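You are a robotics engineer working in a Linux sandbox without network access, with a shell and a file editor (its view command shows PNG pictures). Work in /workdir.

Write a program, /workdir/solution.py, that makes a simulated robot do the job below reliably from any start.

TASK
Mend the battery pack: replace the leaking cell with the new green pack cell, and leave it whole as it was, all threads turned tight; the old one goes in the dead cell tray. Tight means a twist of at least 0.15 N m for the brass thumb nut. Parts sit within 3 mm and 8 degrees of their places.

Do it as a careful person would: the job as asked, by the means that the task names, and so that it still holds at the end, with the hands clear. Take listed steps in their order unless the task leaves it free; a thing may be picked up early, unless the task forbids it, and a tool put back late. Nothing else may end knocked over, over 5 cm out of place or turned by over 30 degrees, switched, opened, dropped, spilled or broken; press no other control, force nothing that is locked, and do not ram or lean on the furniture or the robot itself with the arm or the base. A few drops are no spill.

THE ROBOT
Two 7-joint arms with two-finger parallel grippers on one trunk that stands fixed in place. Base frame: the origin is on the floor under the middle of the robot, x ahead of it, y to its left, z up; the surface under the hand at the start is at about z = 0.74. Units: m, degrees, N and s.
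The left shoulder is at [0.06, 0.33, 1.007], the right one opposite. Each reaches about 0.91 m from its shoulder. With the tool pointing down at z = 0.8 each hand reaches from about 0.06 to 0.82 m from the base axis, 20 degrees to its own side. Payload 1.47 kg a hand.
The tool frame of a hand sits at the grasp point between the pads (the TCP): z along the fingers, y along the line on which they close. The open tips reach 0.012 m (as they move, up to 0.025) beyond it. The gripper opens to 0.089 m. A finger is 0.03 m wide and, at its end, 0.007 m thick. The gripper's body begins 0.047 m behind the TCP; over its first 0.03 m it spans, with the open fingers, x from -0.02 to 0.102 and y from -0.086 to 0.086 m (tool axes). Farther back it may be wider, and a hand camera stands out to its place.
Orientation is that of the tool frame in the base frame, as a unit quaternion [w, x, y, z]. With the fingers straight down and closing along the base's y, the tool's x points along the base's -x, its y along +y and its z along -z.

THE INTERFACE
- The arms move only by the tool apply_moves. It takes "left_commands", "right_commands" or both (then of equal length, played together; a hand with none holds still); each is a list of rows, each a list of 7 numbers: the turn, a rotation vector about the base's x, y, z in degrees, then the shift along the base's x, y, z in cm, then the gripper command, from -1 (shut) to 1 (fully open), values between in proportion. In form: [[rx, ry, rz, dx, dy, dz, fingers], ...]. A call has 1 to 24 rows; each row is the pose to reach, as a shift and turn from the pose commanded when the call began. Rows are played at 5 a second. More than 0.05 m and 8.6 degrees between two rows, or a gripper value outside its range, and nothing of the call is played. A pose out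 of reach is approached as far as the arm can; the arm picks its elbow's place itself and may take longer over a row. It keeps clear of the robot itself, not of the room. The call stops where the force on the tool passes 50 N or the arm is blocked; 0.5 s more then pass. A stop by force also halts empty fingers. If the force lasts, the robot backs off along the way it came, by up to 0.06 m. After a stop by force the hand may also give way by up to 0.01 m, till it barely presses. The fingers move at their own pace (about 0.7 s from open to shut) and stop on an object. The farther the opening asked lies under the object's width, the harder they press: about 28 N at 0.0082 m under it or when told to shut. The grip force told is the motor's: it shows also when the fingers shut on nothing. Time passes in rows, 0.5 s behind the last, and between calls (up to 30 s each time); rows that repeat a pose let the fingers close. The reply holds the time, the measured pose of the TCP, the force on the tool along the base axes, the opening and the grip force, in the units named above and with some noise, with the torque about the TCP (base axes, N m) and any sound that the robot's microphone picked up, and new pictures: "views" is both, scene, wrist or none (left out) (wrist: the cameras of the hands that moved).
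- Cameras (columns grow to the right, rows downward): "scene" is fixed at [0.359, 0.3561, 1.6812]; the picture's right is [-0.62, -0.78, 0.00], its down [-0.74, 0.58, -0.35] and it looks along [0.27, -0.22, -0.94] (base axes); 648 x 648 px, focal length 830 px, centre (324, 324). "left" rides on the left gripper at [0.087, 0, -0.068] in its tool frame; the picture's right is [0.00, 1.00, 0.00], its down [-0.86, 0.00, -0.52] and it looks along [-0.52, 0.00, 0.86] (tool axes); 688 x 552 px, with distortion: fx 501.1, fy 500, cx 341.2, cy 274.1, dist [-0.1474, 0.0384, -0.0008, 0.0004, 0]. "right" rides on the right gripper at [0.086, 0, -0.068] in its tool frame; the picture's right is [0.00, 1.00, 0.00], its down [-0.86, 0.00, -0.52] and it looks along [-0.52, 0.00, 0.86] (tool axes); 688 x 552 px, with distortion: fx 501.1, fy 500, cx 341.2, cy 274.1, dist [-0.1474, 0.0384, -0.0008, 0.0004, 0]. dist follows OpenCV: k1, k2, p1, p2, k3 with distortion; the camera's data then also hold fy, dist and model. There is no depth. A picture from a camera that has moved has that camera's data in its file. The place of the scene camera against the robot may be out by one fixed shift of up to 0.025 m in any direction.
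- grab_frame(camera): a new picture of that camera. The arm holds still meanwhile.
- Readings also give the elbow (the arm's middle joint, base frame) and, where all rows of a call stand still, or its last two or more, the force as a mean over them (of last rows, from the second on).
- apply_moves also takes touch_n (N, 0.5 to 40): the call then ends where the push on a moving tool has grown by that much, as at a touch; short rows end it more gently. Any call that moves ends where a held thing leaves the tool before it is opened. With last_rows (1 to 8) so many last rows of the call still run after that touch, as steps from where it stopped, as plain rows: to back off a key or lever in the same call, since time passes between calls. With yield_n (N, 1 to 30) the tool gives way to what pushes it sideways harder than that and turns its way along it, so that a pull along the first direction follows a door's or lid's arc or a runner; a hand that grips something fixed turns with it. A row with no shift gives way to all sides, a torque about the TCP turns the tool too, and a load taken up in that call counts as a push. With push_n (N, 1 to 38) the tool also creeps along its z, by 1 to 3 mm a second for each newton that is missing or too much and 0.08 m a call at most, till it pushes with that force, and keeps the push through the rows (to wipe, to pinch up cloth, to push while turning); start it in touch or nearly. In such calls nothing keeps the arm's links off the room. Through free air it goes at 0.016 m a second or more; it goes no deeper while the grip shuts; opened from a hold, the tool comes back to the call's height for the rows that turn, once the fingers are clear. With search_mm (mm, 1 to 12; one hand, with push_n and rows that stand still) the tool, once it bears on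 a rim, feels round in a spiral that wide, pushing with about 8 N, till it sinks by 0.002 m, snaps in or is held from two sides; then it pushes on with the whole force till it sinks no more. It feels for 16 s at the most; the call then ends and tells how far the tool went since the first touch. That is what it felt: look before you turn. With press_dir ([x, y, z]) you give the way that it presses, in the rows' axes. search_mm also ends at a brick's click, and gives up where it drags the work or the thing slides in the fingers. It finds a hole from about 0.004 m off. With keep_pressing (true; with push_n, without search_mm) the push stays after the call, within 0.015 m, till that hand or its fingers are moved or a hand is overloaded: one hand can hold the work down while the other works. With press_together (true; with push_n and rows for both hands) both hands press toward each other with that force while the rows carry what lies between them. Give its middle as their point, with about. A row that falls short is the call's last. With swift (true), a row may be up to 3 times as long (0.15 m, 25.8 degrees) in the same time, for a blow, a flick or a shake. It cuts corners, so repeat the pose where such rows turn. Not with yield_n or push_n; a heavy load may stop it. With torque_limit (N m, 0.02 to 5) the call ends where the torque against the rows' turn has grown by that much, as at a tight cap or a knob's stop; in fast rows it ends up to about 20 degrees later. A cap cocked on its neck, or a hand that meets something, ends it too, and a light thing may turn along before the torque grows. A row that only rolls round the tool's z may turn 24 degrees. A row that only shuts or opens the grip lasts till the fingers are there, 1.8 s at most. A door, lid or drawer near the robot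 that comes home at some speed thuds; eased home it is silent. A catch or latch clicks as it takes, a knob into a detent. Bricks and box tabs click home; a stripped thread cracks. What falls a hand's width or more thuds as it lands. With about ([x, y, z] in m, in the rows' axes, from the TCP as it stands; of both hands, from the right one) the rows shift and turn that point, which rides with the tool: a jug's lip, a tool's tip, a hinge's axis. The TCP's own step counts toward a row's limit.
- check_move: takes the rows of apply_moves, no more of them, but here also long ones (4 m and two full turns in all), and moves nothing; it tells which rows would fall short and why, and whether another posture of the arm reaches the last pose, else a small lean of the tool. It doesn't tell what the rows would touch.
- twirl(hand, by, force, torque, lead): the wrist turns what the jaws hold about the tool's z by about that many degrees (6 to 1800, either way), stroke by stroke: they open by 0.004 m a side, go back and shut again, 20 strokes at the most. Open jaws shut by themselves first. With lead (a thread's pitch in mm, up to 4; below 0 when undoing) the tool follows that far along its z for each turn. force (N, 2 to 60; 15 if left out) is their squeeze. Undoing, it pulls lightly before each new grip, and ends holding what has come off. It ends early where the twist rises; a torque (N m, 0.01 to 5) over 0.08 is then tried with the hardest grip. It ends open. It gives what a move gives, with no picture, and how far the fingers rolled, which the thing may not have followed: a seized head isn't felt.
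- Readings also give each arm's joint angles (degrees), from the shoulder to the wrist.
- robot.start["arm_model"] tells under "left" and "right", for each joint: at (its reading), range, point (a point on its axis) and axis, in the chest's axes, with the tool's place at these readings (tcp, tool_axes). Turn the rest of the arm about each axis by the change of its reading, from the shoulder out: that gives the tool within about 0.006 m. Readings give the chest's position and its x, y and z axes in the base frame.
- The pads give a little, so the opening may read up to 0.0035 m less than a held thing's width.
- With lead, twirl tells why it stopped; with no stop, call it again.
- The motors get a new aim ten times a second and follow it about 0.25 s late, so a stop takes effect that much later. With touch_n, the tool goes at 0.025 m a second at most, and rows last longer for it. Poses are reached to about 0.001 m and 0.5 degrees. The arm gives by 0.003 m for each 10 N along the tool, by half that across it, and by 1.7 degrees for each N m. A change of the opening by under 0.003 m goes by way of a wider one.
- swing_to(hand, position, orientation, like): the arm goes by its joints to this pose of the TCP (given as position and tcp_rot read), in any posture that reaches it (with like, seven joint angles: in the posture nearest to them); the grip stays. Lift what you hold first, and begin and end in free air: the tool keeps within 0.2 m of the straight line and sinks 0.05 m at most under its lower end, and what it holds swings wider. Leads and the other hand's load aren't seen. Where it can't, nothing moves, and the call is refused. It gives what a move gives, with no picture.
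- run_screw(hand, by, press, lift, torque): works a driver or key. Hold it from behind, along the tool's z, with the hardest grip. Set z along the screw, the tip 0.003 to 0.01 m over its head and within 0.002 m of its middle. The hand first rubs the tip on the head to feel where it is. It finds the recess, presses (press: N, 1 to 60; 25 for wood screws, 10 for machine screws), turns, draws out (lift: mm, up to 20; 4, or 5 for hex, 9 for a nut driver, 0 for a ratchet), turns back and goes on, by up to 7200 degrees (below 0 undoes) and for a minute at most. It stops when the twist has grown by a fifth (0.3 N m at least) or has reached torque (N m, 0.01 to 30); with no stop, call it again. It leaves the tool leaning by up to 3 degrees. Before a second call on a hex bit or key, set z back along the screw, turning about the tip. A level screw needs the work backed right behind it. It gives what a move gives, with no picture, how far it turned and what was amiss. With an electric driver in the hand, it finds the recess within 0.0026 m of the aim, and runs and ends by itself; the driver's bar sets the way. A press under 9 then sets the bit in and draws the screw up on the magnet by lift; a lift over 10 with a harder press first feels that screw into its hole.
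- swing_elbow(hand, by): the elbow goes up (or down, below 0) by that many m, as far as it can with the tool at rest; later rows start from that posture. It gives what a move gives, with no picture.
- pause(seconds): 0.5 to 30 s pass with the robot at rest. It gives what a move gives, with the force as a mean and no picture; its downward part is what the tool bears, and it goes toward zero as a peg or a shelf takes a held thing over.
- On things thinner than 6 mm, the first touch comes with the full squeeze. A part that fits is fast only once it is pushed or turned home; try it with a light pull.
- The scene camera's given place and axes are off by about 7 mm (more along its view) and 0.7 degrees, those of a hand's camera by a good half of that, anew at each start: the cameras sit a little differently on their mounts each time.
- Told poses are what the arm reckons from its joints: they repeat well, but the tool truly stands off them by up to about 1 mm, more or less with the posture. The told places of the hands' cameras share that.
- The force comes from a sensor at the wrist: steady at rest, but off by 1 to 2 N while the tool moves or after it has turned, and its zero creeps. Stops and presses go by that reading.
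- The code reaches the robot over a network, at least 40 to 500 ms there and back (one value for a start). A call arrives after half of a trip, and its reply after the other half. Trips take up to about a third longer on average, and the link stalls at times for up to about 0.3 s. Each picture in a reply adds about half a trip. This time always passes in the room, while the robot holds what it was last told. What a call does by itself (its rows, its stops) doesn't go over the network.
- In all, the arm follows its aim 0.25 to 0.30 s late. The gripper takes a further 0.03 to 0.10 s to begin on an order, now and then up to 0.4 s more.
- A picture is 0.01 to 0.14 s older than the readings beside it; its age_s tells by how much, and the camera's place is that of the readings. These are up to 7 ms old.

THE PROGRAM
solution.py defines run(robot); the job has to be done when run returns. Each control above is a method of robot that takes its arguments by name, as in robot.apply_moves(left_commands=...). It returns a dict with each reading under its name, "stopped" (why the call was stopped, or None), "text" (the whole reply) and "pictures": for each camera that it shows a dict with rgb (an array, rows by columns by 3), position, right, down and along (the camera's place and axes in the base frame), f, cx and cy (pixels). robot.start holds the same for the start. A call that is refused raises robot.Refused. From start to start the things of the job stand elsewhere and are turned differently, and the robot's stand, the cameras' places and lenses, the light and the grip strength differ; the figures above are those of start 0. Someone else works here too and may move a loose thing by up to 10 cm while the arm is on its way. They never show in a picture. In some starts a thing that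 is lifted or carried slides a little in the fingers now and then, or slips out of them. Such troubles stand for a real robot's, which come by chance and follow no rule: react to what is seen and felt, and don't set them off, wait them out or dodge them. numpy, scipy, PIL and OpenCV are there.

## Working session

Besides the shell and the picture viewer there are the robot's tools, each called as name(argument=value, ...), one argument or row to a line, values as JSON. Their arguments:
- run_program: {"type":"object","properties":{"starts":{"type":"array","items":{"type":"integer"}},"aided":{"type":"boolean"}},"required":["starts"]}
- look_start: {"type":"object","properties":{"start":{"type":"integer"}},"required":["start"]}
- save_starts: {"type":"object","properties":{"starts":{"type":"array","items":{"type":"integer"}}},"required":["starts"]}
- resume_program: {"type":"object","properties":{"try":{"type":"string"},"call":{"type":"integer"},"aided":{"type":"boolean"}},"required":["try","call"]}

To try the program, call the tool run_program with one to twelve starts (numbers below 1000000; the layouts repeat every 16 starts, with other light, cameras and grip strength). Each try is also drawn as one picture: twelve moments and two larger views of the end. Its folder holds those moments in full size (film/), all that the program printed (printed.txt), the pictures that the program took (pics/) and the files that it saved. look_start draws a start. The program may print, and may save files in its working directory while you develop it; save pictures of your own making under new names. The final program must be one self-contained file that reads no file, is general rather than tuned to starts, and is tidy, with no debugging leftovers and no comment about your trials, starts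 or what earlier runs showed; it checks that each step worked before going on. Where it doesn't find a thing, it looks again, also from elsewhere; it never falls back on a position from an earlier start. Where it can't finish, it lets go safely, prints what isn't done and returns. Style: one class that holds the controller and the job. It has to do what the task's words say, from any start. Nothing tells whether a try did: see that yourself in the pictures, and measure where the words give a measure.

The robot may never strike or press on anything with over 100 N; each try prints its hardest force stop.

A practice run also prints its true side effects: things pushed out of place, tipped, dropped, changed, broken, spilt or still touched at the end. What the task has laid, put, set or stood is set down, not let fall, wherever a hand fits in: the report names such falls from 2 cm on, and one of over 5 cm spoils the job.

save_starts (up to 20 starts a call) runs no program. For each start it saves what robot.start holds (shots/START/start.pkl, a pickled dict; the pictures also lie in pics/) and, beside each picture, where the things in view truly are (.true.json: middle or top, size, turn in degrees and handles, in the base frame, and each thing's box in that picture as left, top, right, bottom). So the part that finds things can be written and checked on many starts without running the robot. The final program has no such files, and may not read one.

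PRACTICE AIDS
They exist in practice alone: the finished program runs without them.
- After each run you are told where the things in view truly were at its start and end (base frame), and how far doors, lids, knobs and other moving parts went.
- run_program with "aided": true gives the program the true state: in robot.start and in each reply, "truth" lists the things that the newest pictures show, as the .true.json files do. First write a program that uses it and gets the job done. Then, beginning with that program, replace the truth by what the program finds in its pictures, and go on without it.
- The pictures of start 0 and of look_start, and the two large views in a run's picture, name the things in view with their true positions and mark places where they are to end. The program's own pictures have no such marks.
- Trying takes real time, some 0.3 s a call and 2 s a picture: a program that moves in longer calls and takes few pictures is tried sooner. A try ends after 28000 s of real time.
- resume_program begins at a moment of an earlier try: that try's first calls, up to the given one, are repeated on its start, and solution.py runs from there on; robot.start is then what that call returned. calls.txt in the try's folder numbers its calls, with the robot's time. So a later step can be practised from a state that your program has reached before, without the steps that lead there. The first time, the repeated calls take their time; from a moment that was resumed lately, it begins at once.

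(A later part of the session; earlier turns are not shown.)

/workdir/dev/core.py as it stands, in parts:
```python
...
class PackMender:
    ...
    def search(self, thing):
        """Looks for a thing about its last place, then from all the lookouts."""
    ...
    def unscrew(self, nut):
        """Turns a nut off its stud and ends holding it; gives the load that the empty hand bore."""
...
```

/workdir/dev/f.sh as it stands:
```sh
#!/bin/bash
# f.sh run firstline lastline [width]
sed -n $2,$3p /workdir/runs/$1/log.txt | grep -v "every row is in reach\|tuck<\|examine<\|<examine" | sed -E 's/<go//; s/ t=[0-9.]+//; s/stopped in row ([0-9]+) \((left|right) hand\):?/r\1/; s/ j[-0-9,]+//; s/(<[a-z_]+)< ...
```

View /workdir/tmp/v.png

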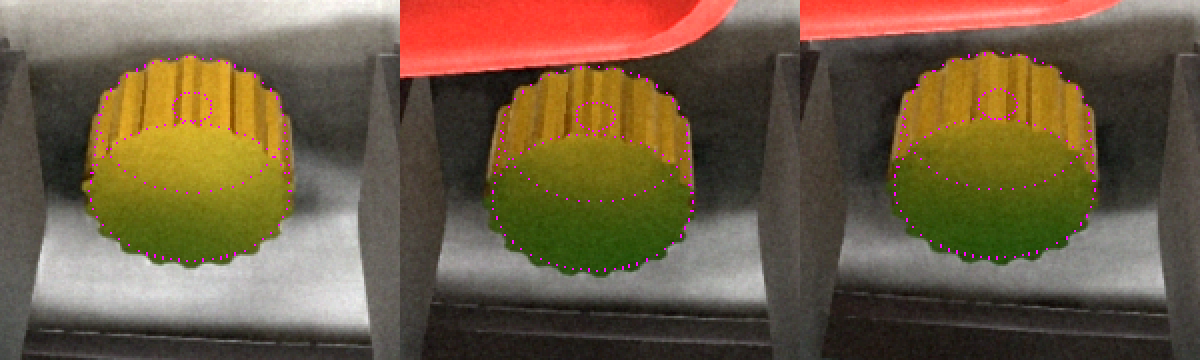

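```bash
cd /workdir; for r in 035_start101 035_start106 035_start105; do echo $r; awk '$1>=58 && $1<=215 {printf "%s%.1f ", substr($4,1,1)=="a"?"":substr($4,1,2), $2-t; } {t=$2}' runs/$r/calls.txt; echo; done; grep -h "roll<unscrew" runs/034*/log.txt runs/029*/log.txt | wc -l;  grep -h "roll<unscrew" runs/034*/log.txt runs/029*/log.txt | grep -c STOP; grep -c "roll<unscrew.*STOP" runs/034*/log.txt runs/029*/log.txt | grep -v ":0"; grep -h "roll<unscrew" runs/034_start33/log.txt | cut -c1-220 | head -12
```

```text
035_start101
3.3 pa1.1 1.3 3.6 1.2 3.2 pa1.1 1.2 3.7 1.3 3.1 pa1.1 1.2 3.6 1.3 3.2 pa1.1 1.2 1.9 1.3 1.3 pa1.0 1.3 1.6 1.2 1.3 pa1.1 1.4 1.6 1.7 1.2 pa1.1 1.5 1.6 1.2 1.3 pa1.0 1.5 1.6 pa1.1 1.3 1.3 1.2 pa1.1 1.2 pa1.1 1.6 1.9 pa1.1 1.4 pa1.1 1.0 1.1 1.1 1.2 1.5 pa1.1 1.6 pa1.2 1.2 1.7 pa1.1 1.5 pa1.0 1.1 1.0 1.0 1.8 1.3 pa1.1 1.2 pa1.1 1.3 1.6 pa1.1 1.5 pa1.0 1.1 1.0 1.1 1.2 1.3 pa1.1 1.4 pa1.1 1.8 1.0 1.5 pa1.0 1.5 pa1.1 1.0 1.3 1.2 pa1.1 1.2 pa1.1 1.8 1.0 1.1 1.8 pa1.1 1.4 pa1.1 1.0 1.1 1.2 1.3 pa1.1 1.2 pa1.1 1.4 1.6 pa1.1 1.5 pa1.0 1.1 1.0 1.0 1.7 1.3 pa1.1 1.4 pa1.1 1.5 1.1 1.5 pa1.0 1.5 pa1.1 1.0 1.0 1.1 1.2 2.4 ch0.4 1.3 gr0.1 1.2 3.7 gr0.1 1.2 1.1 1.2 pa1.1 1.2 pa1.1 1.3 1.1 2.5 pa1.1 1.4 pa1.1 1.0 1.0 1.0 1.7 1.3 
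035_start106
1.2 3.2 pa1.1 1.3 3.7 1.3 3.1 pa1.1 1.3 3.7 1.3 3.3 pa1.1 1.3 3.7 1.3 3.1 pa1.2 1.4 2.7 1.3 1.7 pa1.2 1.5 2.1 1.3 1.5 pa1.1 1.3 3.3 1.3 1.8 pa1.1 1.3 2.6 1.3 1.5 pa1.2 1.4 3.2 pa1.2 1.3 1.3 sw1.1 1.7 pa1.2 1.7 pa1.1 1.6 2.0 pa1.2 1.6 1.3 1.5 pa1.2 1.2 pa1.2 1.6 3.2 pa1.2 1.4 1.3 2.2 pa1.1 1.5 pa1.1 1.6 3.1 pa1.1 1.5 1.3 1.8 pa1.1 1.3 pa1.1 2.0 3.2 pa1.2 1.5 1.3 sw1.1 1.7 pa1.2 1.5 pa1.1 1.6 3.6 pa1.2 1.5 1.1 1.3 1.9 pa1.1 1.3 pa1.1 1.8 2.2 pa1.1 1.8 1.1 1.3 1.5 pa1.2 1.3 pa1.1 1.7 4.9 pa1.1 1.5 pa1.2 1.1 1.2 sw1.4 2.3 ch0.5 1.7 gr0.1 1.3 3.5 gr0.2 1.3 1.1 1.1 sw1.3 sw1.1 3.3 pa1.1 1.3 pa1.1 1.5 pa1.2 4.0 pa1.2 1.1 gr0.1 ch3.1 4.3 sw1.1 3.7 gr0.2 3.0 3.3 1.3 1.5 ch0.6 1.8 1.7 gr0.1 3.9 gr0.2 1.2 sw1.2 1.7 pa1.2 1.5 5.2 1.3 3.3 
035_start105
1.5 3.3 pa1.4 1.5 3.9 1.5 3.5 pa1.4 1.5 3.9 1.5 3.3 pa1.4 1.5 3.9 1.5 3.3 pa1.4 1.5 3.9 1.5 3.6 pa1.4 1.5 3.8 1.5 3.4 pa1.4 1.6 4.3 1.5 3.7 pa1.4 1.5 3.9 1.5 3.4 pa1.3 1.5 3.9 pa1.4 1.7 pa1.4 4.3 pa1.4 1.3 gr0.4 ch3.4 sw1.9 3.5 4.0 gr0.4 3.4 3.8 1.5 1.8 ch0.9 1.9 2.3 gr0.4 1.6 3.9 gr0.4 1.7 1.3 sw1.5 sw1.3 3.0 pa1.4 1.5 5.6 1.5 3.3 pa1.4 1.5 3.9 1.7 3.3 pa1.4 1.5 3.9 1.5 3.6 pa1.4 1.5 3.9 1.5 3.3 pa1.4 1.5 3.9 1.5 3.4 pa1.3 1.5 3.9 1.6 3.5 pa1.4 1.5 3.9 1.5 3.3 pa1.4 1.5 3.9 1.5 4.1 pa1.3 2.5 3.9 pa1.4 1.7 pa1.4 4.3 pa1.3 1.3 gr0.4 ch3.2 sw1.9 3.1 1.3 3.5 gr0.4 2.3 2.1 3.7 1.5 1.7 ch0.7 1.9 sw1.4 3.5 gr0.4 1.7 3.7 gr0.3 1.7 pa1.4 1.7 4.3 pa1.3 2.1 gr0.4 ch2.4 2.1 sw1.6 3.2 sw1.3 2.2 1.7 3.3 gr0.4 2.4 2.1 3.7 1.7 1.7 
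438
5
runs/034_start40/log.txt:5
55 t=98.3 roll<unscrew<pick_up<take_off [23, 1] l[0.5865 0.2516 0.8312 | -29.8 -0.2 0.1] F[-0.5, 1.6, -0.1] T0.02 w0.0236 sw62 j71,62,-82,108,65,75,119
60 t=108.6 roll<unscrew<pick_up<take_off [15, 1] l[0.5862 0.2519 0.8318 | -30.0 -0.1 0.1] F[-0.4, 1.3, 0.0] T0.02 w0.0236 sw63 j71,62,-82,108,66,75,119
65 t=118.9 roll<unscrew<pick_up<take_off [15, 1] l[0.5861 0.2519 0.8327 | -30.0 -0.1 0.0] F[-1.2, 0.4, -0.2] T0.01 w0.0236 sw63 j71,63,-82,108,66,75,119
70 t=129.1 roll<unscrew<pick_up<take_off [15, 1] l[0.5864 0.2524 0.8332 | -30.0 -0.2 0.2] F[-1.0, 1.6, -0.1] T-0.02 w0.0236 sw63 j71,63,-82,108,66,75,119
75 t=139.8 roll<unscrew<pick_up<take_off [15, 0.12] l[0.5861 0.2523 0.8335 | -29.7 -0.2 0.2] F[-0.3, 1.2, -0.3] T-0.01 w0.0236 sw64 j72,63,-83,108,66,76,119
80 t=150.2 roll<unscrew<pick_up<take_off [15, 0.12] l[0.5861 0.2523 0.8347 | -30.4 -0.1 0.1] F[-0.4, 0.8, 0.0] T0.01 w0.0236 sw64 j72,63,-83,108,66,76,118
85 t=160.6 roll<unscrew<pick_up<take_off [15, 0.12] l[0.5863 0.2521 0.8354 | -29.7 -0.1 0.1] F[-0.3, 1.4, 0.1] T-0.03 w0.0236 sw64 j72,64,-83,108,66,76,119
90 t=170.9 roll<unscrew<pick_up<take_off [15, 0.12] l[0.5862 0.2526 0.8356 | -30.1 -0.1 0.1] F[-0.4, 0.7, -0.1] T0.01 w0.0236 sw64 j72,64,-83,108,66,76,118
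95 t=181.4 roll<unscrew<pick_up<take_off [15, 0.12] l[0.5866 0.2516 0.8353 | -29.7 0.1 -0.0] F[0.6, 1.4, -0.2] T0.0 w0.0236 sw64 j71,64,-83,107,66,77,119
130 t=236.8 roll<unscrew<pick_up<take_off [23, 1] l[0.5211 0.1423 0.8305 | -29.7 0.0 0.0] F[-1.0, 0.5, -0.2] T-0.03 w0.0236 sw65 j91,64,-86,115,67,76,130
135 t=247.1 roll<unscrew<pick_up<take_off [15, 1] l[0.5207 0.1423 0.8312 | -30.1 0.0 0.0] F[-1.6, 0.5, 0.3] T0.01 w0.0236 sw65 j91,64,-86,115,68,76,129
140 t=257.2 roll<unscrew<pick_up<take_off [15, 1] l[0.5211 0.1422 0.8325 | -29.7 -0.0 -0.1] F[-1.2, 0.7, 0.0] T0.02 w0.0236 sw66 j91,64,-86,115,68,76,130
```

```bash
cd /workdir; n=$(grep -n "roll<unscrew.*STOP" runs/034_start40/log.txt | head -1 | cut -d: -f1); dev/f.sh 034_start40 $((n-32)) $((n+50)) 150 | grep -v "fingers<unscrew\|load<"; grep -h "roll<unscrew" runs/034*/log.txt runs/029*/log.txt | sed -E 's/.* T([-0-9.]+) .*/\1/' | sort -n | uniq -c | tr '\n' ' '
```

```text
46 move<travel [4] l[0.6002 0.2352 0.8953 | -61.4 0.1 0.4] F[0.3, -0.3, 0.1] T0.0 w0.0359 sw27
47 VIEW 11 look<reach_for
   fit pack(table) v[11] [0.6315 0.1793 0.7410 | -61.3 0.0 0.0] sup 0.76 seen 0.80 d [0.0001 0.0002 0.0000 | 0.1 0.0 0.0]
48 move<settle [2] l[0.6010 0.2357 0.8964 | -61.4 -0.1 -0.1] F[0.1, -0.3, 0.3] T0.0 w0.0359 sw27
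49 move<creep [15, 2.5] l[0.6009 0.2357 0.8307 | -61.4 -0.1 -0.1] F[0.2, -0.1, 0.0] T-0.01 w0.0359 sw28
50 VIEW 12 look<reach_for
   fit pack(table) v[12] [0.6315 0.1792 0.7410 | -61.3 0.0 0.0] sup 0.66 seen 0.59 d [0.0001 -0.0001 0.0000 | -0.0 0.0 0.0]
53 roll<rewind [11] l[0.6010 0.2357 0.8307 | 60.3 0.0 0.0] F[-0.1, -0.1, 0.1] T-0.01 w0.0359 sw23
55 fingers<grip [2] l[0.6011 0.2355 0.8308 | 60.4 0.0 0.0] F[0.7, -0.3, 0.5] T0.0 w0.0237 sw23
56 roll<unscrew [23, 1] l[0.6002 0.2353 0.8318 | -29.7 0.1 -0.3] F[-2.8, 2.1, -0.7] T0.03 w0.0237 sw64
58 roll<rewind [13] l[0.6010 0.2350 0.8316 | 59.8 0.0 0.2] F[0.3, -0.1, 0.0] T0.01 w0.0355 sw24
60 fingers<grip [2] l[0.6001 0.2355 0.8316 | 60.0 -0.0 0.3] F[-2.0, 1.5, 0.9] T-0.01 w0.0237 sw24
61 roll<unscrew [15, 1] l[0.6005 0.2354 0.8323 | -29.9 0.1 -0.1] F[-0.7, 0.8, -0.5] T0.02 w0.0237 sw64
63 roll<rewind [13] l[0.6010 0.2350 0.8321 | 59.7 0.3 0.2] F[-0.3, -0.1, -0.2] T-0.01 w0.0355 sw24
65 fingers<grip [2] l[0.6007 0.2353 0.8320 | 59.7 0.3 0.2] F[-1.3, 1.1, -0.2] T0.0 w0.0237 sw24
66 roll<unscrew [15, 1] l[0.6006 0.2355 0.8328 | -30.1 0.2 -0.2] F[-1.3, 1.0, -0.4] T0.07 w0.0237 sw64
68 roll<rewind [12] l[0.6008 0.2348 0.8333 | 59.7 0.1 0.1] F[-0.2, -0.3, -0.2] T0.01 w0.0355 sw24
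70 fingers<grip [2] l[0.6006 0.2354 0.8331 | 60.0 0.0 0.2] F[-0.2, -0.1, 0.1] T0.01 w0.0237 sw24
71 roll<unscrew [15, 1] l[0.6005 0.2356 0.8337 | -29.8 0.3 -0.1] F[-2.3, 2.3, 0.0] T0.02 w0.0237 sw65
73 roll<rewind [13] l[0.6012 0.2350 0.8333 | 59.6 -0.1 -0.1] F[0.4, 0.4, 0.3] T-0.01 w0.0355 sw24
75 fingers<grip [2] l[0.6007 0.2357 0.8336 | 59.8 -0.1 0.1] F[-2.1, 1.2, 0.8] T0.0 w0.0237 sw24
76 roll<unscrew [15, 0.12] l[0.6010 0.2357 0.8339 | 165.3 0.2 0.1] F[-0.5, -0.2, 0.5] T-0.06 w0.0237 sw39 STOP r7 
78 roll<rewind [5] l[0.6001 0.2352 0.8342 | 59.7 0.1 0.1] F[-0.2, 0.0, 0.3] T0.0 w0.0355 sw24
80 fingers<grip [2] l[0.6008 0.2356 0.8341 | 60.1 -0.1 0.1] F[-0.8, 0.9, 0.3] T0.0 w0.0241 sw24
81 roll<unscrew [15, 0.12] l[0.6012 0.2357 0.8343 | 145.9 0.2 0.2] F[-0.4, -0.9, 0.7] T-0.06 w0.0241 sw36 STOP r6 
83 roll<rewind [4] l[0.6014 0.2349 0.8343 | 59.7 0.1 0.2] F[-0.3, 0.0, -0.3] T0.0 w0.0359 sw24
85 fingers<grip [2] l[0.6010 0.2356 0.8341 | 60.1 0.1 0.2] F[-0.3, -0.1, 0.0] T0.01 w0.0241 sw24
86 roll<unscrew [15, 0.12] l[0.6012 0.2358 0.8345 | 176.6 0.2 0.5] F[-0.1, -0.4, 0.5] T-0.08 w0.0241 sw40 STOP r7 
88 roll<rewind [6] l[0.6009 0.2359 0.8345 | 60.0 0.0 0.4] F[-0.1, 0.2, -0.5] T0.0 w0.0359 sw23
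90 fingers<grip [2] l[0.6009 0.2357 0.8345 | 60.3 0.1 0.5] F[0.5, 0.2, -0.2] T-0.01 w0.0237 sw23
91 roll<unscrew [15, 0.12] l[0.6006 0.2356 0.8354 | -29.7 0.1 0.2] F[-2.8, -0.9, -0.1] T0.02 w0.0237 sw64
93 roll<rewind [13] l[0.6009 0.2358 0.8354 | 59.6 0.2 0.6] F[-0.1, -0.4, -0.1] T-0.01 w0.0363 sw23
95 fingers<grip [2] l[0.6008 0.2360 0.8355 | 59.7 0.2 0.5] F[-0.9, -0.2, 0.1] T0.0 w0.0237 sw23
96 roll<unscrew [15, 0.12] l[0.6006 0.2362 0.8357 | 134.0 0.3 0.5] F[-0.6, 0.1, 0.1] T-0.04 w0.0237 sw33 STOP r5 
98 feel<comes_off [4, 3.53] l[0.6001 0.2360 0.8357 | 133.8 0.3 0.6] F[-1.6, -0.2, 0.4] T-0.01 w0.0237 sw33 STOP r3 
100 roll<rewind [4] l[0.6007 0.2352 0.8357 | 59.4 0.2 0.5] F[0.1, 0.1, -0.3] T0.07 w0.0363 sw23
102 fingers<grip [2] l[0.6005 0.2359 0.8358 | 59.7 0.2 0.6] F[-1.5, 1.0, 0.4] T0.06 w0.0237 sw23
104 feel<comes_off [4, 3.69] l[0.5997 0.2363 0.8358 | 59.7 0.1 0.5] F[-0.8, 0.1, 0.1] T0.01 w0.0237 sw23 STOP r4 
105 move<settle [2] l[0.6005 0.2366 0.8359 | 59.7 0.2 0.6] F[-3.0, 1.1, 0.4] T-0.01 w0.0237 sw23
106 roll<unscrew [15, 0.12] l[0.6014 0.2367 0.8363 | -179.7 0.2 0.8] F[0.4, 0.5, 0.7] T-0.1 w0.0237 sw40 STOP r8 
108 feel<comes_off [4, 4.24] l[0.6006 0.2368 0.8368 | -179.5 0.2 0.7] F[-0.4, 0.3, -1.6] T-0.02 w0.0237 sw40 STOP r4 
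109 move<settle [2] l[0.6018 0.2372 0.8363 | -179.7 0.1 0.7] F[-2.0, 1.0, 0.2] T-0.03 w0.0237 sw40
111 roll<rewind [6] l[0.6013 0.2368 0.8371 | 59.3 -0.1 1.0] F[0.5, -0.1, -0.7] T0.1 w0.0355 sw22
113 fingers<grip [2] l[0.6016 0.2365 0.8372 | 59.6 0.0 1.1] F[0.8, -0.4, -0.5] T0.11 w0.0241 sw22
115 feel<comes_off [4, 3.76] l[0.6008 0.2367 0.8372 | 59.7 -0.1 1.0] F[-1.3, 0.5, 0.3] T-0.02 w0.0241 sw22 STOP r4 
116 move<settle [2] l[0.6015 0.2370 0.8372 | 59.7 0.1 1.0] F[-3.0, 0.8, 0.4] T-0.02 w0.0241 sw22
117 roll<unscrew [15, 0.12] l[0.6021 0.2360 0.8380 | -30.4 0.4 0.9] F[-0.4, 1.4, 0.1] T0.05 w0.0241 sw63
119 feel<comes_off [4, 4.65] l[0.6025 0.2363 0.8392 | -30.4 0.2 0.9] F[-0.7, 0.4, -2.1] T-0.01 w0.0241 sw63 STOP r4 
120 move<settle [2] l[0.6022 0.2368 0.8385 | -30.4 0.5 0.8] F[-0.8, 0.6, -1.8] T0.0 w0.0241 sw63
121 move<settle [2] l[0.6019 0.2367 0.8383 | -30.3 0.5 0.8] F[-0.4, 2.9, -1.1] T0.01 w0.0241 sw63
123 roll<rewind [12] l[0.6021 0.2359 0.8377 | 59.7 0.2 1.0] F[-0.4, -0.6, -0.1] T-0.04 w0.0359 sw22
125 fingers<grip [2] l[0.6020 0.2354 0.8378 | 59.9 0.2 1.2] F[-0.9, -0.9, 0.3] T-0.03 w0.0241 sw22
      1 -0.1       1 -0.08       2 -0.06       1 -0.05      15 -0.04      38 -0.03      51 -0.02      76 -0.01      72 0.0      66 0.01      72 0.02      23 0.03       4 0.04       2 0.05       1 0.07       2 0.1       1 0.11       1 0.12       4 0.13       2 0.14       3 0.15 
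```

```bash
cd /workdir; cat > tmp/uns.py <<'E'
import re,glob
for f in sorted(glob.glob('runs/02[89]*/log.txt')+glob.glob('runs/034*/log.txt')):
    seq=[];out=[]
    for l in open(f):
        m=re.search(r'roll<unscrew\S* \[(\d+).*? T(\S+)',l)
        if m: seq.append((int(m[1]),float(m[2]),'STOP' in l))
        if 'feel<pick_up' in l and seq:
            out.append(f'{len(seq)}x{seq[-1][0]}'+''.join(f'[{i+1}:{t}{"S" if s else ""}]' for i,(n,t,s) in enumerate(seq) if abs(t)>0.075 or s)); seq=[]
    print(f[5:-8],*out)
E
python tmp/uns.py | cut -c1-200; grep -h "roll<rewind" runs/034*/log.txt | sed -E 's/.* T([-0-9.]+) .*/\1/' | sort -n | uniq -c | tr '\n' ' '
```

```text
028_start16 9x15 9x15
028_start17 9x15 9x15
028_start18 9x15 9x15 3x15[1:0.01S][2:0.0S]
028_start19 9x15 13x10
028_start20 9x15 9x15
028_start21 9x15 9x15
028_start22 9x15 9x15
028_start23 9x15 9x15
028_start25 9x15 9x15
028_start26 9x15 9x15
028_start27 9x15 9x15
028_start30 9x15 9x15
029_start16 9x15 9x15
029_start18 9x15 9x15
029_start20 9x15 9x15
029_start21 9x15 9x15
029_start22 9x15 9x15
029_start24 9x15 13x10
029_start28 9x15 9x15
029_start29 9x15 9x15
029_start30 9x15 9x15
029_start31 9x15 9x15
029_start34 9x15 9x15
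029_start37 9x15 9x15
034_start32 9x15
034_start33 9x15 9x15
034_start35 9x15 13x10
034_start36 9x15 9x15
034_start38 9x15 9x15
034_start39 9x15 9x15
034_start40 12x15[5:-0.06S][6:-0.06S][7:-0.08S][9:-0.04S][10:-0.1S] 13x10[1:0.13][2:0.13][3:0.14][4:0.15][5:0.14][6:0.15][7:0.11][8:0.13][9:0.13][10:0.1][11:0.15][12:0.12][13:0.1]
034_start41 9x15 9x15
034_start42 9x15 9x15
034_start43 9x15 9x15
034_start46 9x15 9x15
034_start50 9x15 9x15
      1 -0.13       3 -0.04      13 -0.03      39 -0.02     108 -0.01     211 0.0      77 0.01       8 0.02       3 0.05       9 0.06       2 0.07       5 0.1       7 0.11       2 0.12 
```

```bash
cd /workdir; wc -l src/*; cat src/a_head.py
```

```text
  238 src/a_head.py
  175 src/b_move.py
  308 src/c_see.py
   76 src/d_map.py
  214 src/e_plan.py
  553 src/f_job.py
    2 src/z_run.py
 1566 total
"""Mends the battery pack: takes it apart, changes the leaking cell and builds it up again.

The left hand does the work and its camera does the seeing; the right hand holds the pack
down while clipped parts are pulled out. Things are found by colour and measured by laying
the outlines of their shapes on the edges in a picture.

Lengths are in metres, angles in degrees, poses are 4 x 4 matrices. A thing's origin is the
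middle of its underside. A hand's pose sits at the TCP, with z from the fingertips to the
wrist, y along the line on which the fingers close and the camera towards -x.
"""
from functools import partial
from itertools import product
from types import SimpleNamespace

import cv2
import numpy as np
from numpy.linalg import inv, norm
from scipy.spatial import cKDTree
from scipy.spatial.transform import Rotation


def frame(x=0.0, y=0.0, z=0.0, yaw=0.0, pitch=0.0, roll=0.0):
    pose = np.eye(4)
    pose[:3, :3] = Rotation.from_euler('ZYX', [yaw, pitch, roll], degrees=True).as_matrix()
    pose[:3, 3] = x, y, z
    return pose


def figures(pose, least_yaw=-180):
    """The six arguments of frame that give the pose."""
    yaw, pitch, roll = Rotation.from_matrix(pose[:3, :3]).as_euler('ZYX', degrees=True)
    return np.array([*pose[:3, 3], (yaw - least_yaw) % 360 + least_yaw, pitch, roll])


def pitch_of(pose):
    """How far a pose's z axis leans toward x, up to a little over half a turn backward."""
    return (np.degrees(np.arctan2(pose[0, 2], pose[2, 2])) + 200) % 360 - 200


def raised(pose, rise):
    return frame(z=rise) @ pose


def placed(pose, points):
    return points @ pose[:3, :3].T + pose[:3, 3]


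def apart(first, second):
    return norm(first[:3, 3] - second[:3, 3])


def alike(first, second, distance, angle):
    miss = figures(inv(first) @ second)
    return norm(miss[:3]) < distance and norm(miss[3:]) < angle


def box(half_x, half_y, low, high, x=0.0, y=0.0):
    return np.array(list(product((x - half_x, x + half_x), (y - half_y, y + half_y), (low, high))))


def post(radius, low, high, x=0.0, y=0.0):
    turn = np.linspace(0, 2 * np.pi, 24, endpoint=False)
    return np.array([[x + radius * np.cos(a), y + radius * np.sin(a), z]
                     for a in turn for z in (low, high)])


def rod(radius, start, end, y=0.0, low=0.0):
    return post(radius, start, end, y, low + radius)[:, [2, 0, 1]]


def rounded(half_x, half_y, low, high, radius):
    corners = product((radius - half_x, half_x - radius), (radius - half_y, half_y - radius))
    return np.vstack([post(radius, low, high, x, y) for x, y in corners])


def lattice(solids):
    """Points that fill the bounding boxes of the solids, closer together in small ones."""
    points = []
    for solid in solids:
        low, high = solid.min(0), solid.max(0)
        counts = np.clip(np.ceil((high - low) / 0.012) + 1, 2, (7, 7, 3)).astype(int)
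        points += product(*map(np.linspace, low, high, counts))
    return np.array(points)


# The robot.
FULL_OPENING = 0.0888
FINGERTIP = 0.0247
TOOL_TO_HAND = np.diag([-1.0, 1.0, -1.0])
LEAST_YAW = {'left': -345, 'right': -305}
WORKING_YAWS = np.arange(-300, -29, 15)
LEAN_RANGE = (-20, 55)
LEFT_POSTURE = [85, 25, -65, 93, 18, 58, 12]
SHOULDERS = {'left': np.array([0.06, 0.33, 1.007]), 'right': np.array([0.06, -0.33, 1.007])}
WRIST_HEIGHT, WRIST_OFFSET, ARM_LENGTH = 0.2467, 0.076, 0.632
OPEN_SPACE = (0.48, 0.22)
RIGHT_REST = frame(0.42, -0.36, 1.06, -100)
LOOKOUTS = [frame(0.62, 0.08, 1.07, -180, 22), frame(0.74, 0.22, 1.07, -180, 27),
            frame(0.62, 0.33, 1.07, -180, 25), frame(0.53, 0.35, 1.06, -90, 35),
            frame(0.53, 0.14, 1.07, -90, 20), frame(0.43, 0.12, 1.06, -45, 15),
            frame(0.42, 0.33, 1.06, -25, 15)]

# The map of the table: its corner, cell size, cell counts and the step between its levels.
MAP_CORNER, MAP_CELL, MAP_SHAPE = np.array([0.1, -0.3]), 0.002, (450, 525)
LEVEL_STEP, LEVELS = 0.005, 64
INSTRUMENT_HEIGHT, LEAFLET_HEIGHT, LEAFLET_SLOPE = 0.13, 0.27, 2.75

# For each colour: the mix of red, green and blue that shows its edges, its range of hues
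# and its least saturation.
COLOURS = {
    'dark': ((-0.33, -0.33, -0.33), None, None),
    'light': ((0.33, 0.33, 0.33), None, None),
    'steel': ((1, 0, 0), None, None),
    'red': ((1, -0.5, -0.5), (-20, 12), 0.45),
    'orange': ((1, 0, -1), (13, 33), 0.5),
    'brown': ((1, 0, -1), (13, 60), 0.15),
    'brass': ((1, 0, -0.7), (30, 66), 0.2),
    'green': ((-0.5, 1, -0.5), (95, 160), 0.25),
    'teal': ((-1, 0.5, 0.5), (165, 200), 0.3),
    'blue': ((-1, 0, 1), (205, 250), 0.25),
}

# How far a fit may shift and turn a thing: along it, across it, up, yaw, pitch and roll.
STANDING = (0.005, 0.005, 0, 3, 0, 0)
LYING = (0.005, 0.005, 0.0005, 3, 1, 0)
FALLEN = (0.005, 0.005, 0.005, 8, 8, 8)
IN_HAND = (0.004, 0.0003, 0.002, 0.3, 3, 0.3)
ON_MOUNT = (0.004, 0.004, 0.004, 0.5, 0.5, 0.5)

# The things. A shape is a list of convex solids, each with the colour of its outline or
# None. grip is the TCP's height over the underside, entry the height over its place at
# which a part can first touch the pack, force what it takes to push it home, and rests are
# the pitches near which it can end up after a fall.
STUD, SLOTS, CELL_RADIUS = 0.064, (-0.0332, 0.0, 0.0332), 0.0092
PACK_FLOOR, PACK_TOP, TRAY_FLOOR = 0.006, 0.082, 0.004
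THREAD_PITCH, THREAD_LENGTH, TIGHT = 0.0008, 0.005, 0.22
BASE = dict(slack=STANDING, shape=[
    (box(0.077, 0.064, 0, 0.016), 'dark'),
    (box(0.074, 0.061, 0, 0), None),
    *[(box(0.002, 0.005, 0, 0.027, x, y), None) for x, y in product((-0.035, 0.035), SLOTS)],
    *[(box(0.008, 0.007, 0, 0.036, x, y), None)
      for x, y in product((-0.0192, 0.0192), (-0.052, 0.052))],
    (box(0.0045, 0.0137, 0.0411, 0.0411, 0.0443), 'light'),
    (box(0.0045, 0.0096, 0.0411, 0.0411, -0.0443), 'light'),
    *[(post(0.005, 0, 0.059, x), None) for x in (-STUD, STUD)],
    *[(post(0.0025, 0.062, 0.072, x), 'steel') for x in (-STUD, STUD)]])
STUDS = dict(slack=(0.002, 0.002, 0, 0, 0, 0), shape=[
    (np.vstack([post(0.0025, 0.06, 0.0703, x), post(0.0012, 0.0703, 0.0721, x)]), 'steel')
    for x in (-STUD, STUD)])
POST = dict(shape=[(post(0.005, 0.016, 0.059), 'dark')], width=0.01, opening=0.026, grip=0.072)
TRAY = dict(slack=STANDING, shape=[
    (rounded(0.06, 0.0425, 0, 0.025, 0.012), 'red'),
    (rounded(0.055, 0.0375, 0, TRAY_FLOOR, 0.008), None)])
NUT = dict(slack=STANDING, clipped=False, shape=[
    (post(0.0116, 0.004, 0.0151), 'brass'),
    *[(post(0.0116, face, face), 'brass') for face in (0.0039, 0.0152)],
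    (post(0.006, 0.0001, 0.004), None),
    (post(0.0025, 0, 0), 'dark')],
    width=0.0236, opening=0.036, grip=0.028, entry=0.011, force=10, rests=(0, 35, 90, 180))
COVER = dict(slack=STANDING, clipped=False, shape=[
    (box(0.077, 0.064, 0, 0.046), 'teal'),
    (box(0.077, 0.064, 0.04605, 0.04605), 'teal'),
    *[(post(0.0035, 0.0461, 0.0461, x), 'red') for x in (-STUD, STUD)],
    (box(0.0452, 0.0151, 0.0461, 0.0461, 0, -0.0381), 'light'),
    (rounded(0.0238, 0.0078, 0.046, 0.065, 0.003), 'dark')],
    width=0.016, opening=0.036, grip=0.0735, entry=0.016, force=5, rests=(0,))
BOARD = dict(slack=LYING, clipped=True, shape=[
    (box(0.0491, 0.022, 0.0064, 0.008), 'blue'),
    (box(0.005, 0.0121, 0.0116, 0.0116, 0.0404), 'light'),
    (box(0.0142, 0.0112, 0.0207, 0.0207), 'light')],
    width=0.022, opening=0.034, grip=0.035, entry=0.006, force=16, rests=(0,))
BAR = dict(slack=LYING, clipped=True, shape=[(box(0.0566, 0.005, 0, 0.01), 'orange')],
           width=0.01, opening=0.017, grip=0.0286, entry=0.006, force=12, rests=(0,))
CELL = dict(slack=LYING, clipped=True, shape=[
    (rod(CELL_RADIUS, -0.0323, 0.0226), 'green'),
    (rod(CELL_RADIUS, 0.0226, 0.0311), 'red'),
    (rod(CELL_RADIUS, 0.0311, 0.0317), 'green')],
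    width=0.0184, opening=0.0225, grip=0.0313, entry=0.016, force=15, rests=(0, 40))
LEAKING_CELL = dict(CELL, shape=[
    (solid, colour.replace('green', 'brown')) for solid, colour in CELL['shape']])


def hand_solids(opening):
    """Boxes around a hand: the layers of its two fingers, its body, wrist and camera."""
    layers = [(0, 0.01, 0.007, 0.015), (0.01, 0.035, 0.013, 0.015), (0.035, 0.048, 0.022, 0.018),
              (0.048, 0.072, 0.034, 0.02), (0.072, 0.115, 0.043, 0.02)]
    solids = [box(half_x, thick / 2, low, high, 0, side * (opening + thick) / 2)
              for (low, high, thick, half_x), side in product(layers, (-1, 1))]
    solids += [box(0.02, 0.035, 0.072, 0.115), box(0.038, 0.05, 0.115, 0.2),
               box(0.042, 0.045, 0.2, 0.3), box(0.0475, 0.025, 0.072, 0.14, -0.0675)]
    return [solid - (0, 0, FINGERTIP) for solid in solids]


def new_thing(name, kind, home=None):
    """place is a thing's pose in what it is on: the 'table', the 'pack' or the 'hand'."""
    body, colour = kind['shape'][0]
    return SimpleNamespace(**{'rests': (), **kind}, name=name, body=body, colour=colour,
                           middle=(body.min(0) + body.max(0)) / 2, slender=np.ptp(body[:, 1]) < 0.02,
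                           home=home, place=home, on=None if home is None else 'pack',
                           lost=False, seated=False, snags=[])


def obstacle(solids, place):
    return SimpleNamespace(shape=[(solid, None) for solid in solids], place=place, on='table')


class PackMender:
    """The controller and the job. A step that goes wrong raises RuntimeError and is tried again."""

    def __init__(self, robot):
        self.robot = robot
        self.reading = dict(robot.start)
        self.opening = {'left': FULL_OPENING, 'right': FULL_OPENING}
        self.attempt = 0
        self.table = 0.74
        self.wall = SHOULDERS['left'][1] + 0.16
        self.arm = robot.start['arm_model']['left']
        self.mount = np.eye(4)
        self.white = np.ones(3)
        self.ground = np.zeros(MAP_SHAPE, bool)
        self.room = np.zeros(MAP_SHAPE, np.float32)
        self.held = None
        self.right_hand = None
        self.origin = None
        self.base = new_thing('pack', BASE)
        self.studs = new_thing('studs', STUDS, np.eye(4))
        self.posts = [new_thing('post', POST, frame(x)) for x in (-STUD, STUD)]
        self.tray = new_thing('dead cell tray', TRAY)
        self.new_cell = new_thing('new cell', CELL)
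        self.old_cell = new_thing('leaking cell', LEAKING_CELL)
        self.good_cells = [new_thing('cell', CELL) for _ in range(2)]
        self.bars = [new_thing('clamp bar', BAR, frame(x, 0, 0.0306, 90)) for x in (-0.0192, 0.0192)]
        self.board = new_thing('board', BOARD, frame(z=0.036))
        self.cover = new_thing('cover', COVER, frame(z=0.016))
        self.nuts = [new_thing('thumb nut', NUT, frame(x, 0, 0.062)) for x in (-STUD, STUD)]
        self.layers = [*self.nuts, self.cover, self.board, *self.bars]
        self.things = [self.base, self.tray, self.new_cell, self.old_cell, *self.good_cells, *self.layers]
```

```bash
cd /workdir; cat src/b_move.py
```

```text
    # Moving

    def call(self, control, **arguments):
        reply = getattr(self.robot, control)(**arguments)
        self.reading.update(reply)
        return reply

    def hand(self, side='left'):
        w, x, y, z = self.reading[f'{side}_tcp_rot']
        pose = frame(*self.reading[f'{side}_position'])
        pose[:3, :3] = Rotation.from_quat([x, y, z, w]).as_matrix() @ TOOL_TO_HAND
        return pose

    def yaw(self, pose):
        return figures(pose, LEAST_YAW['left'])[3]

    def rows(self, steps, side='left'):
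        """Command rows from steps of a turn and a shift."""
        fingers = self.opening[side] / FULL_OPENING * 2 - 1
        return [[*map(float, turn), *(100 * float(v) for v in shift), fingers]
                for turn, shift in steps]

    def steps_to(self, poses, side='left'):
        start, turn, steps = self.hand(side), np.zeros(3), []
        for pose in poses:
            short = Rotation.from_matrix(pose[:3, :3] @ start[:3, :3].T).as_rotvec(degrees=True)
            long = short * (1 - 360 / max(norm(short), 1e-6))
            turn = short if norm(short - turn) <= norm(long - turn) else long
            steps.append((turn, pose[:3, 3] - start[:3, 3]))
        return steps

    def between(self, start, goal, step=0.03, side='left'):
        """Poses from start to goal that turn the wrist the way its joint allows."""
        first, last = figures(start, LEAST_YAW[side]), figures(goal, LEAST_YAW[side])
        count = max(norm((last - first)[:3]) / step, norm((last - first)[3:]) / 7, 1)
        return [frame(*row) for row in np.linspace(first, last, int(np.ceil(count)) + 1)[1:]]

    def play(self, steps, side='left', **options):
        """Plays the steps; tells whether a touch that was asked for ended them."""
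        reply = self.call('apply_moves', **{f'{side}_commands': self.rows(steps, side)}, **options)
        if self.held and self.reading['left_grip_width'] < self.held.width - 0.005:
            thing = self.held
            self.leave(thing, None)
            thing.lost = True
            raise RuntimeError(f'the {thing.name} slipped out of the fingers')
        if reply['stopped'] and 'asked' not in reply['stopped']:
            raise RuntimeError(reply['stopped'])
        return bool(reply['stopped'])

    def linkage(self, angles):
        """The places and axes of the left arm's joints at these angles."""
        pose, places, axes = frame(*self.reading['chest position']), [], []
        for point, axis, turn in zip(self.arm['point'], self.arm['axis'], angles - self.arm['at']):
            pose = pose @ frame(*point)
            places.append(pose[:3, 3].copy())
            axes.append(pose[:3, :3] @ axis)
            pose[:3, :3] = Rotation.from_rotvec(turn * axes[-1], degrees=True).as_matrix() @ pose[:3, :3]
            pose = pose @ inv(frame(*point))
        return np.array(places), np.array(axes)

    def elbows(self, poses):
        """How far the left elbow will be swung inward at each pose, and the radius of its swing.

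        The arm gets from pose to pose by the least turns of its joints, so the elbow wanders.
        """
        angles, swings = np.array(self.reading['left_joint angles'], float), []
        for pose, after in zip(poses, [*poses[1:], poses[-1]]):
            places, axes = self.linkage(angles)
            line = (places[5] - places[0]) / norm(places[5] - places[0])
            inward = np.cross(line, (0, 0, 1))
            side, up = np.array([inward, np.cross(inward, line)]) @ (places[3] - places[0])
            swings.append((np.degrees(np.arctan2(side, up)), np.hypot(side, up)))
            turn = Rotation.from_matrix(after[:3, :3] @ pose[:3, :3].T).as_rotvec()
            effects = np.hstack([np.cross(axes, pose[:3, 3] - places), axes])
            angles += np.degrees(np.r_[(after - pose)[:3, 3], turn] @ np.linalg.pinv(effects, 0.003))
        return np.transpose(swings)

    def tuck(self, path, spread=36):
        """Swings the left elbow so that the arm stays off the wall, and little more, on a path.

        Gives as much of the path as that swing serves for. Next to the right arm it isn't swung.
        """
        for most in (16, np.inf, np.inf):
            poses = np.array([self.hand(), *path])
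            swings, radii = self.elbows(poses)
            wrists = poses[:, 1, 3] + WRIST_HEIGHT * poses[:, 1, 2]
            spare = swings - np.interp(self.wall - wrists, (0.11, 0.19), (48, 20))
            count = max(np.sum(np.maximum.accumulate(spare) - np.minimum.accumulate(spare) < spread), 2)
            path, least = path[:count - 1], spare[:count].min()
            now, wanted = np.radians([swings[0], min(swings[0] + 6 - least, 75)])
            if self.right_hand or now < 0 or 0 < least < most or abs(wanted - now) < 0.05:
                break
            self.call('swing_elbow', hand='left', by=float(radii[0] * (np.cos(wanted) - np.cos(now))))
            if self.elbows([self.hand()])[0, 0] < -10:
                raise RuntimeError('the elbow swung the wrong way')
        return path

    def unfold(self):
        """Takes the left hand to the first lookout with the arm in its working posture."""
        self.move(raised(self.hand(), max(1.06 - self.hand()[2, 3], 0)))
        self.move(frame(0.42, 0.26, 1.1, self.yaw(self.hand()) - self.reading['left_joint angles'][6] / 15))
        x, y, z, w = Rotation.from_matrix(LOOKOUTS[0][:3, :3] @ TOOL_TO_HAND).as_quat()
        self.call('swing_to', hand='left', position=LOOKOUTS[0][:3, 3].tolist(),
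                  orientation=[float(w), float(x), float(y), float(z)], like=LEFT_POSTURE)

    def eased(self, pose):
        """The pose, leaning toward the shoulder if the left arm is too short for it otherwise."""
        axis = np.cross((0, 0, 1), SHOULDERS['left'] - pose[:3, 3])
        leans = Rotation.from_rotvec(np.outer(range(35), axis / norm(axis)), degrees=True)
        poses = np.tile(pose, (len(leans), 1, 1))
        poses[:, :3, :3] = leans.as_matrix() @ pose[:3, :3]
        return poses[np.argmax(np.minimum(self.reach(poses), -0.003))]

    def move(self, goal, side='left', step=0.03, leeway=1, **options):
        """Goes straight to goal; tells whether a touch that was asked for ended the move."""
        goal = self.eased(goal) if side == 'left' else goal
        for _ in range(8):
            start = self.hand(side)
            path = self.between(start, goal, step, side)[:24]
            if side == 'left' and not alike(start, goal, 0.015, 4):
                path = self.tuck(path)
            if self.play(self.steps_to(path + [path[-1]] * (len(path) < 24), side), side, **options):
                return True
            if alike(goal, self.hand(side), 0.004 * leeway, 3 * leeway):
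                return False
            if alike(start, self.hand(side), 0.001, 1) or norm(self.reading[f'{side}_force']) > 12:
                break
        raise RuntimeError(f'the {side} hand fell short of its goal')

    def can_reach(self, **goals):
        """Whether the left and the right hand can get to these goals together."""
        commands = {}
        for side, goal in goals.items():
            first, last = (figures(pose, LEAST_YAW[side]) for pose in (self.hand(side), goal))
            path = [frame(*row) for row in np.linspace(first, last, 5)[1:]]
            commands[f'{side}_commands'] = self.rows(self.steps_to(path, side), side)
        return 'every row is in reach' in self.call('check_move', **commands)['text']

    def settle(self, goal):
        for _ in range(3):
            if not alike(goal, self.hand(), 0.0008, 0.6):
                self.move(goal)

    def creep(self, goal, side='left'):
        """Goes slowly to goal; tells whether something stayed in the way."""
        return all(self.move(goal, side, step=0.005, touch_n=2.5) for _ in range(2))

    def feel(self, rise, force, side='left'):
        """Goes straight up or down until the force has grown so much; tells whether it did."""
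        count = int(np.clip(np.ceil(abs(rise) / 0.0012), 1, 24))
        steps = [((0, 0, 0), (0, 0, rise * k / count)) for k in range(1, count + 1)]
        return self.play(steps, side, touch_n=force)

    def roll(self, angle, rise=0.0, pace=22.5, **options):
        """Turns the upright left hand on the spot, anticlockwise from above."""
        count = int(np.ceil(max(abs(angle) / pace, 1)))
        self.play([((0, 0, angle * k / count), (0, 0, rise * k / count)) for k in range(1, count + 1)],
                  **options)

    def rewind(self, first, last):
        """Turns the upright left hand to the first yaw, with the elbow ready for a turn to the last."""
        yaw = self.yaw(self.hand())
        self.tuck([self.hand() @ frame(yaw=stop - yaw)
                   for stop in (*np.linspace(yaw, first, 20), *np.linspace(first, last, 20))], np.inf)
        self.roll(first - yaw)

    def fingers(self, opening, side='left'):
        if opening != self.opening[side]:
            self.opening[side] = opening
            self.play([((0, 0, 0), (0, 0, 0))] * 2, side)

    def load(self):
        """The weight that the left hand bears."""
        return -self.call('pause', seconds=0.5)['left_mean force'][2]
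```

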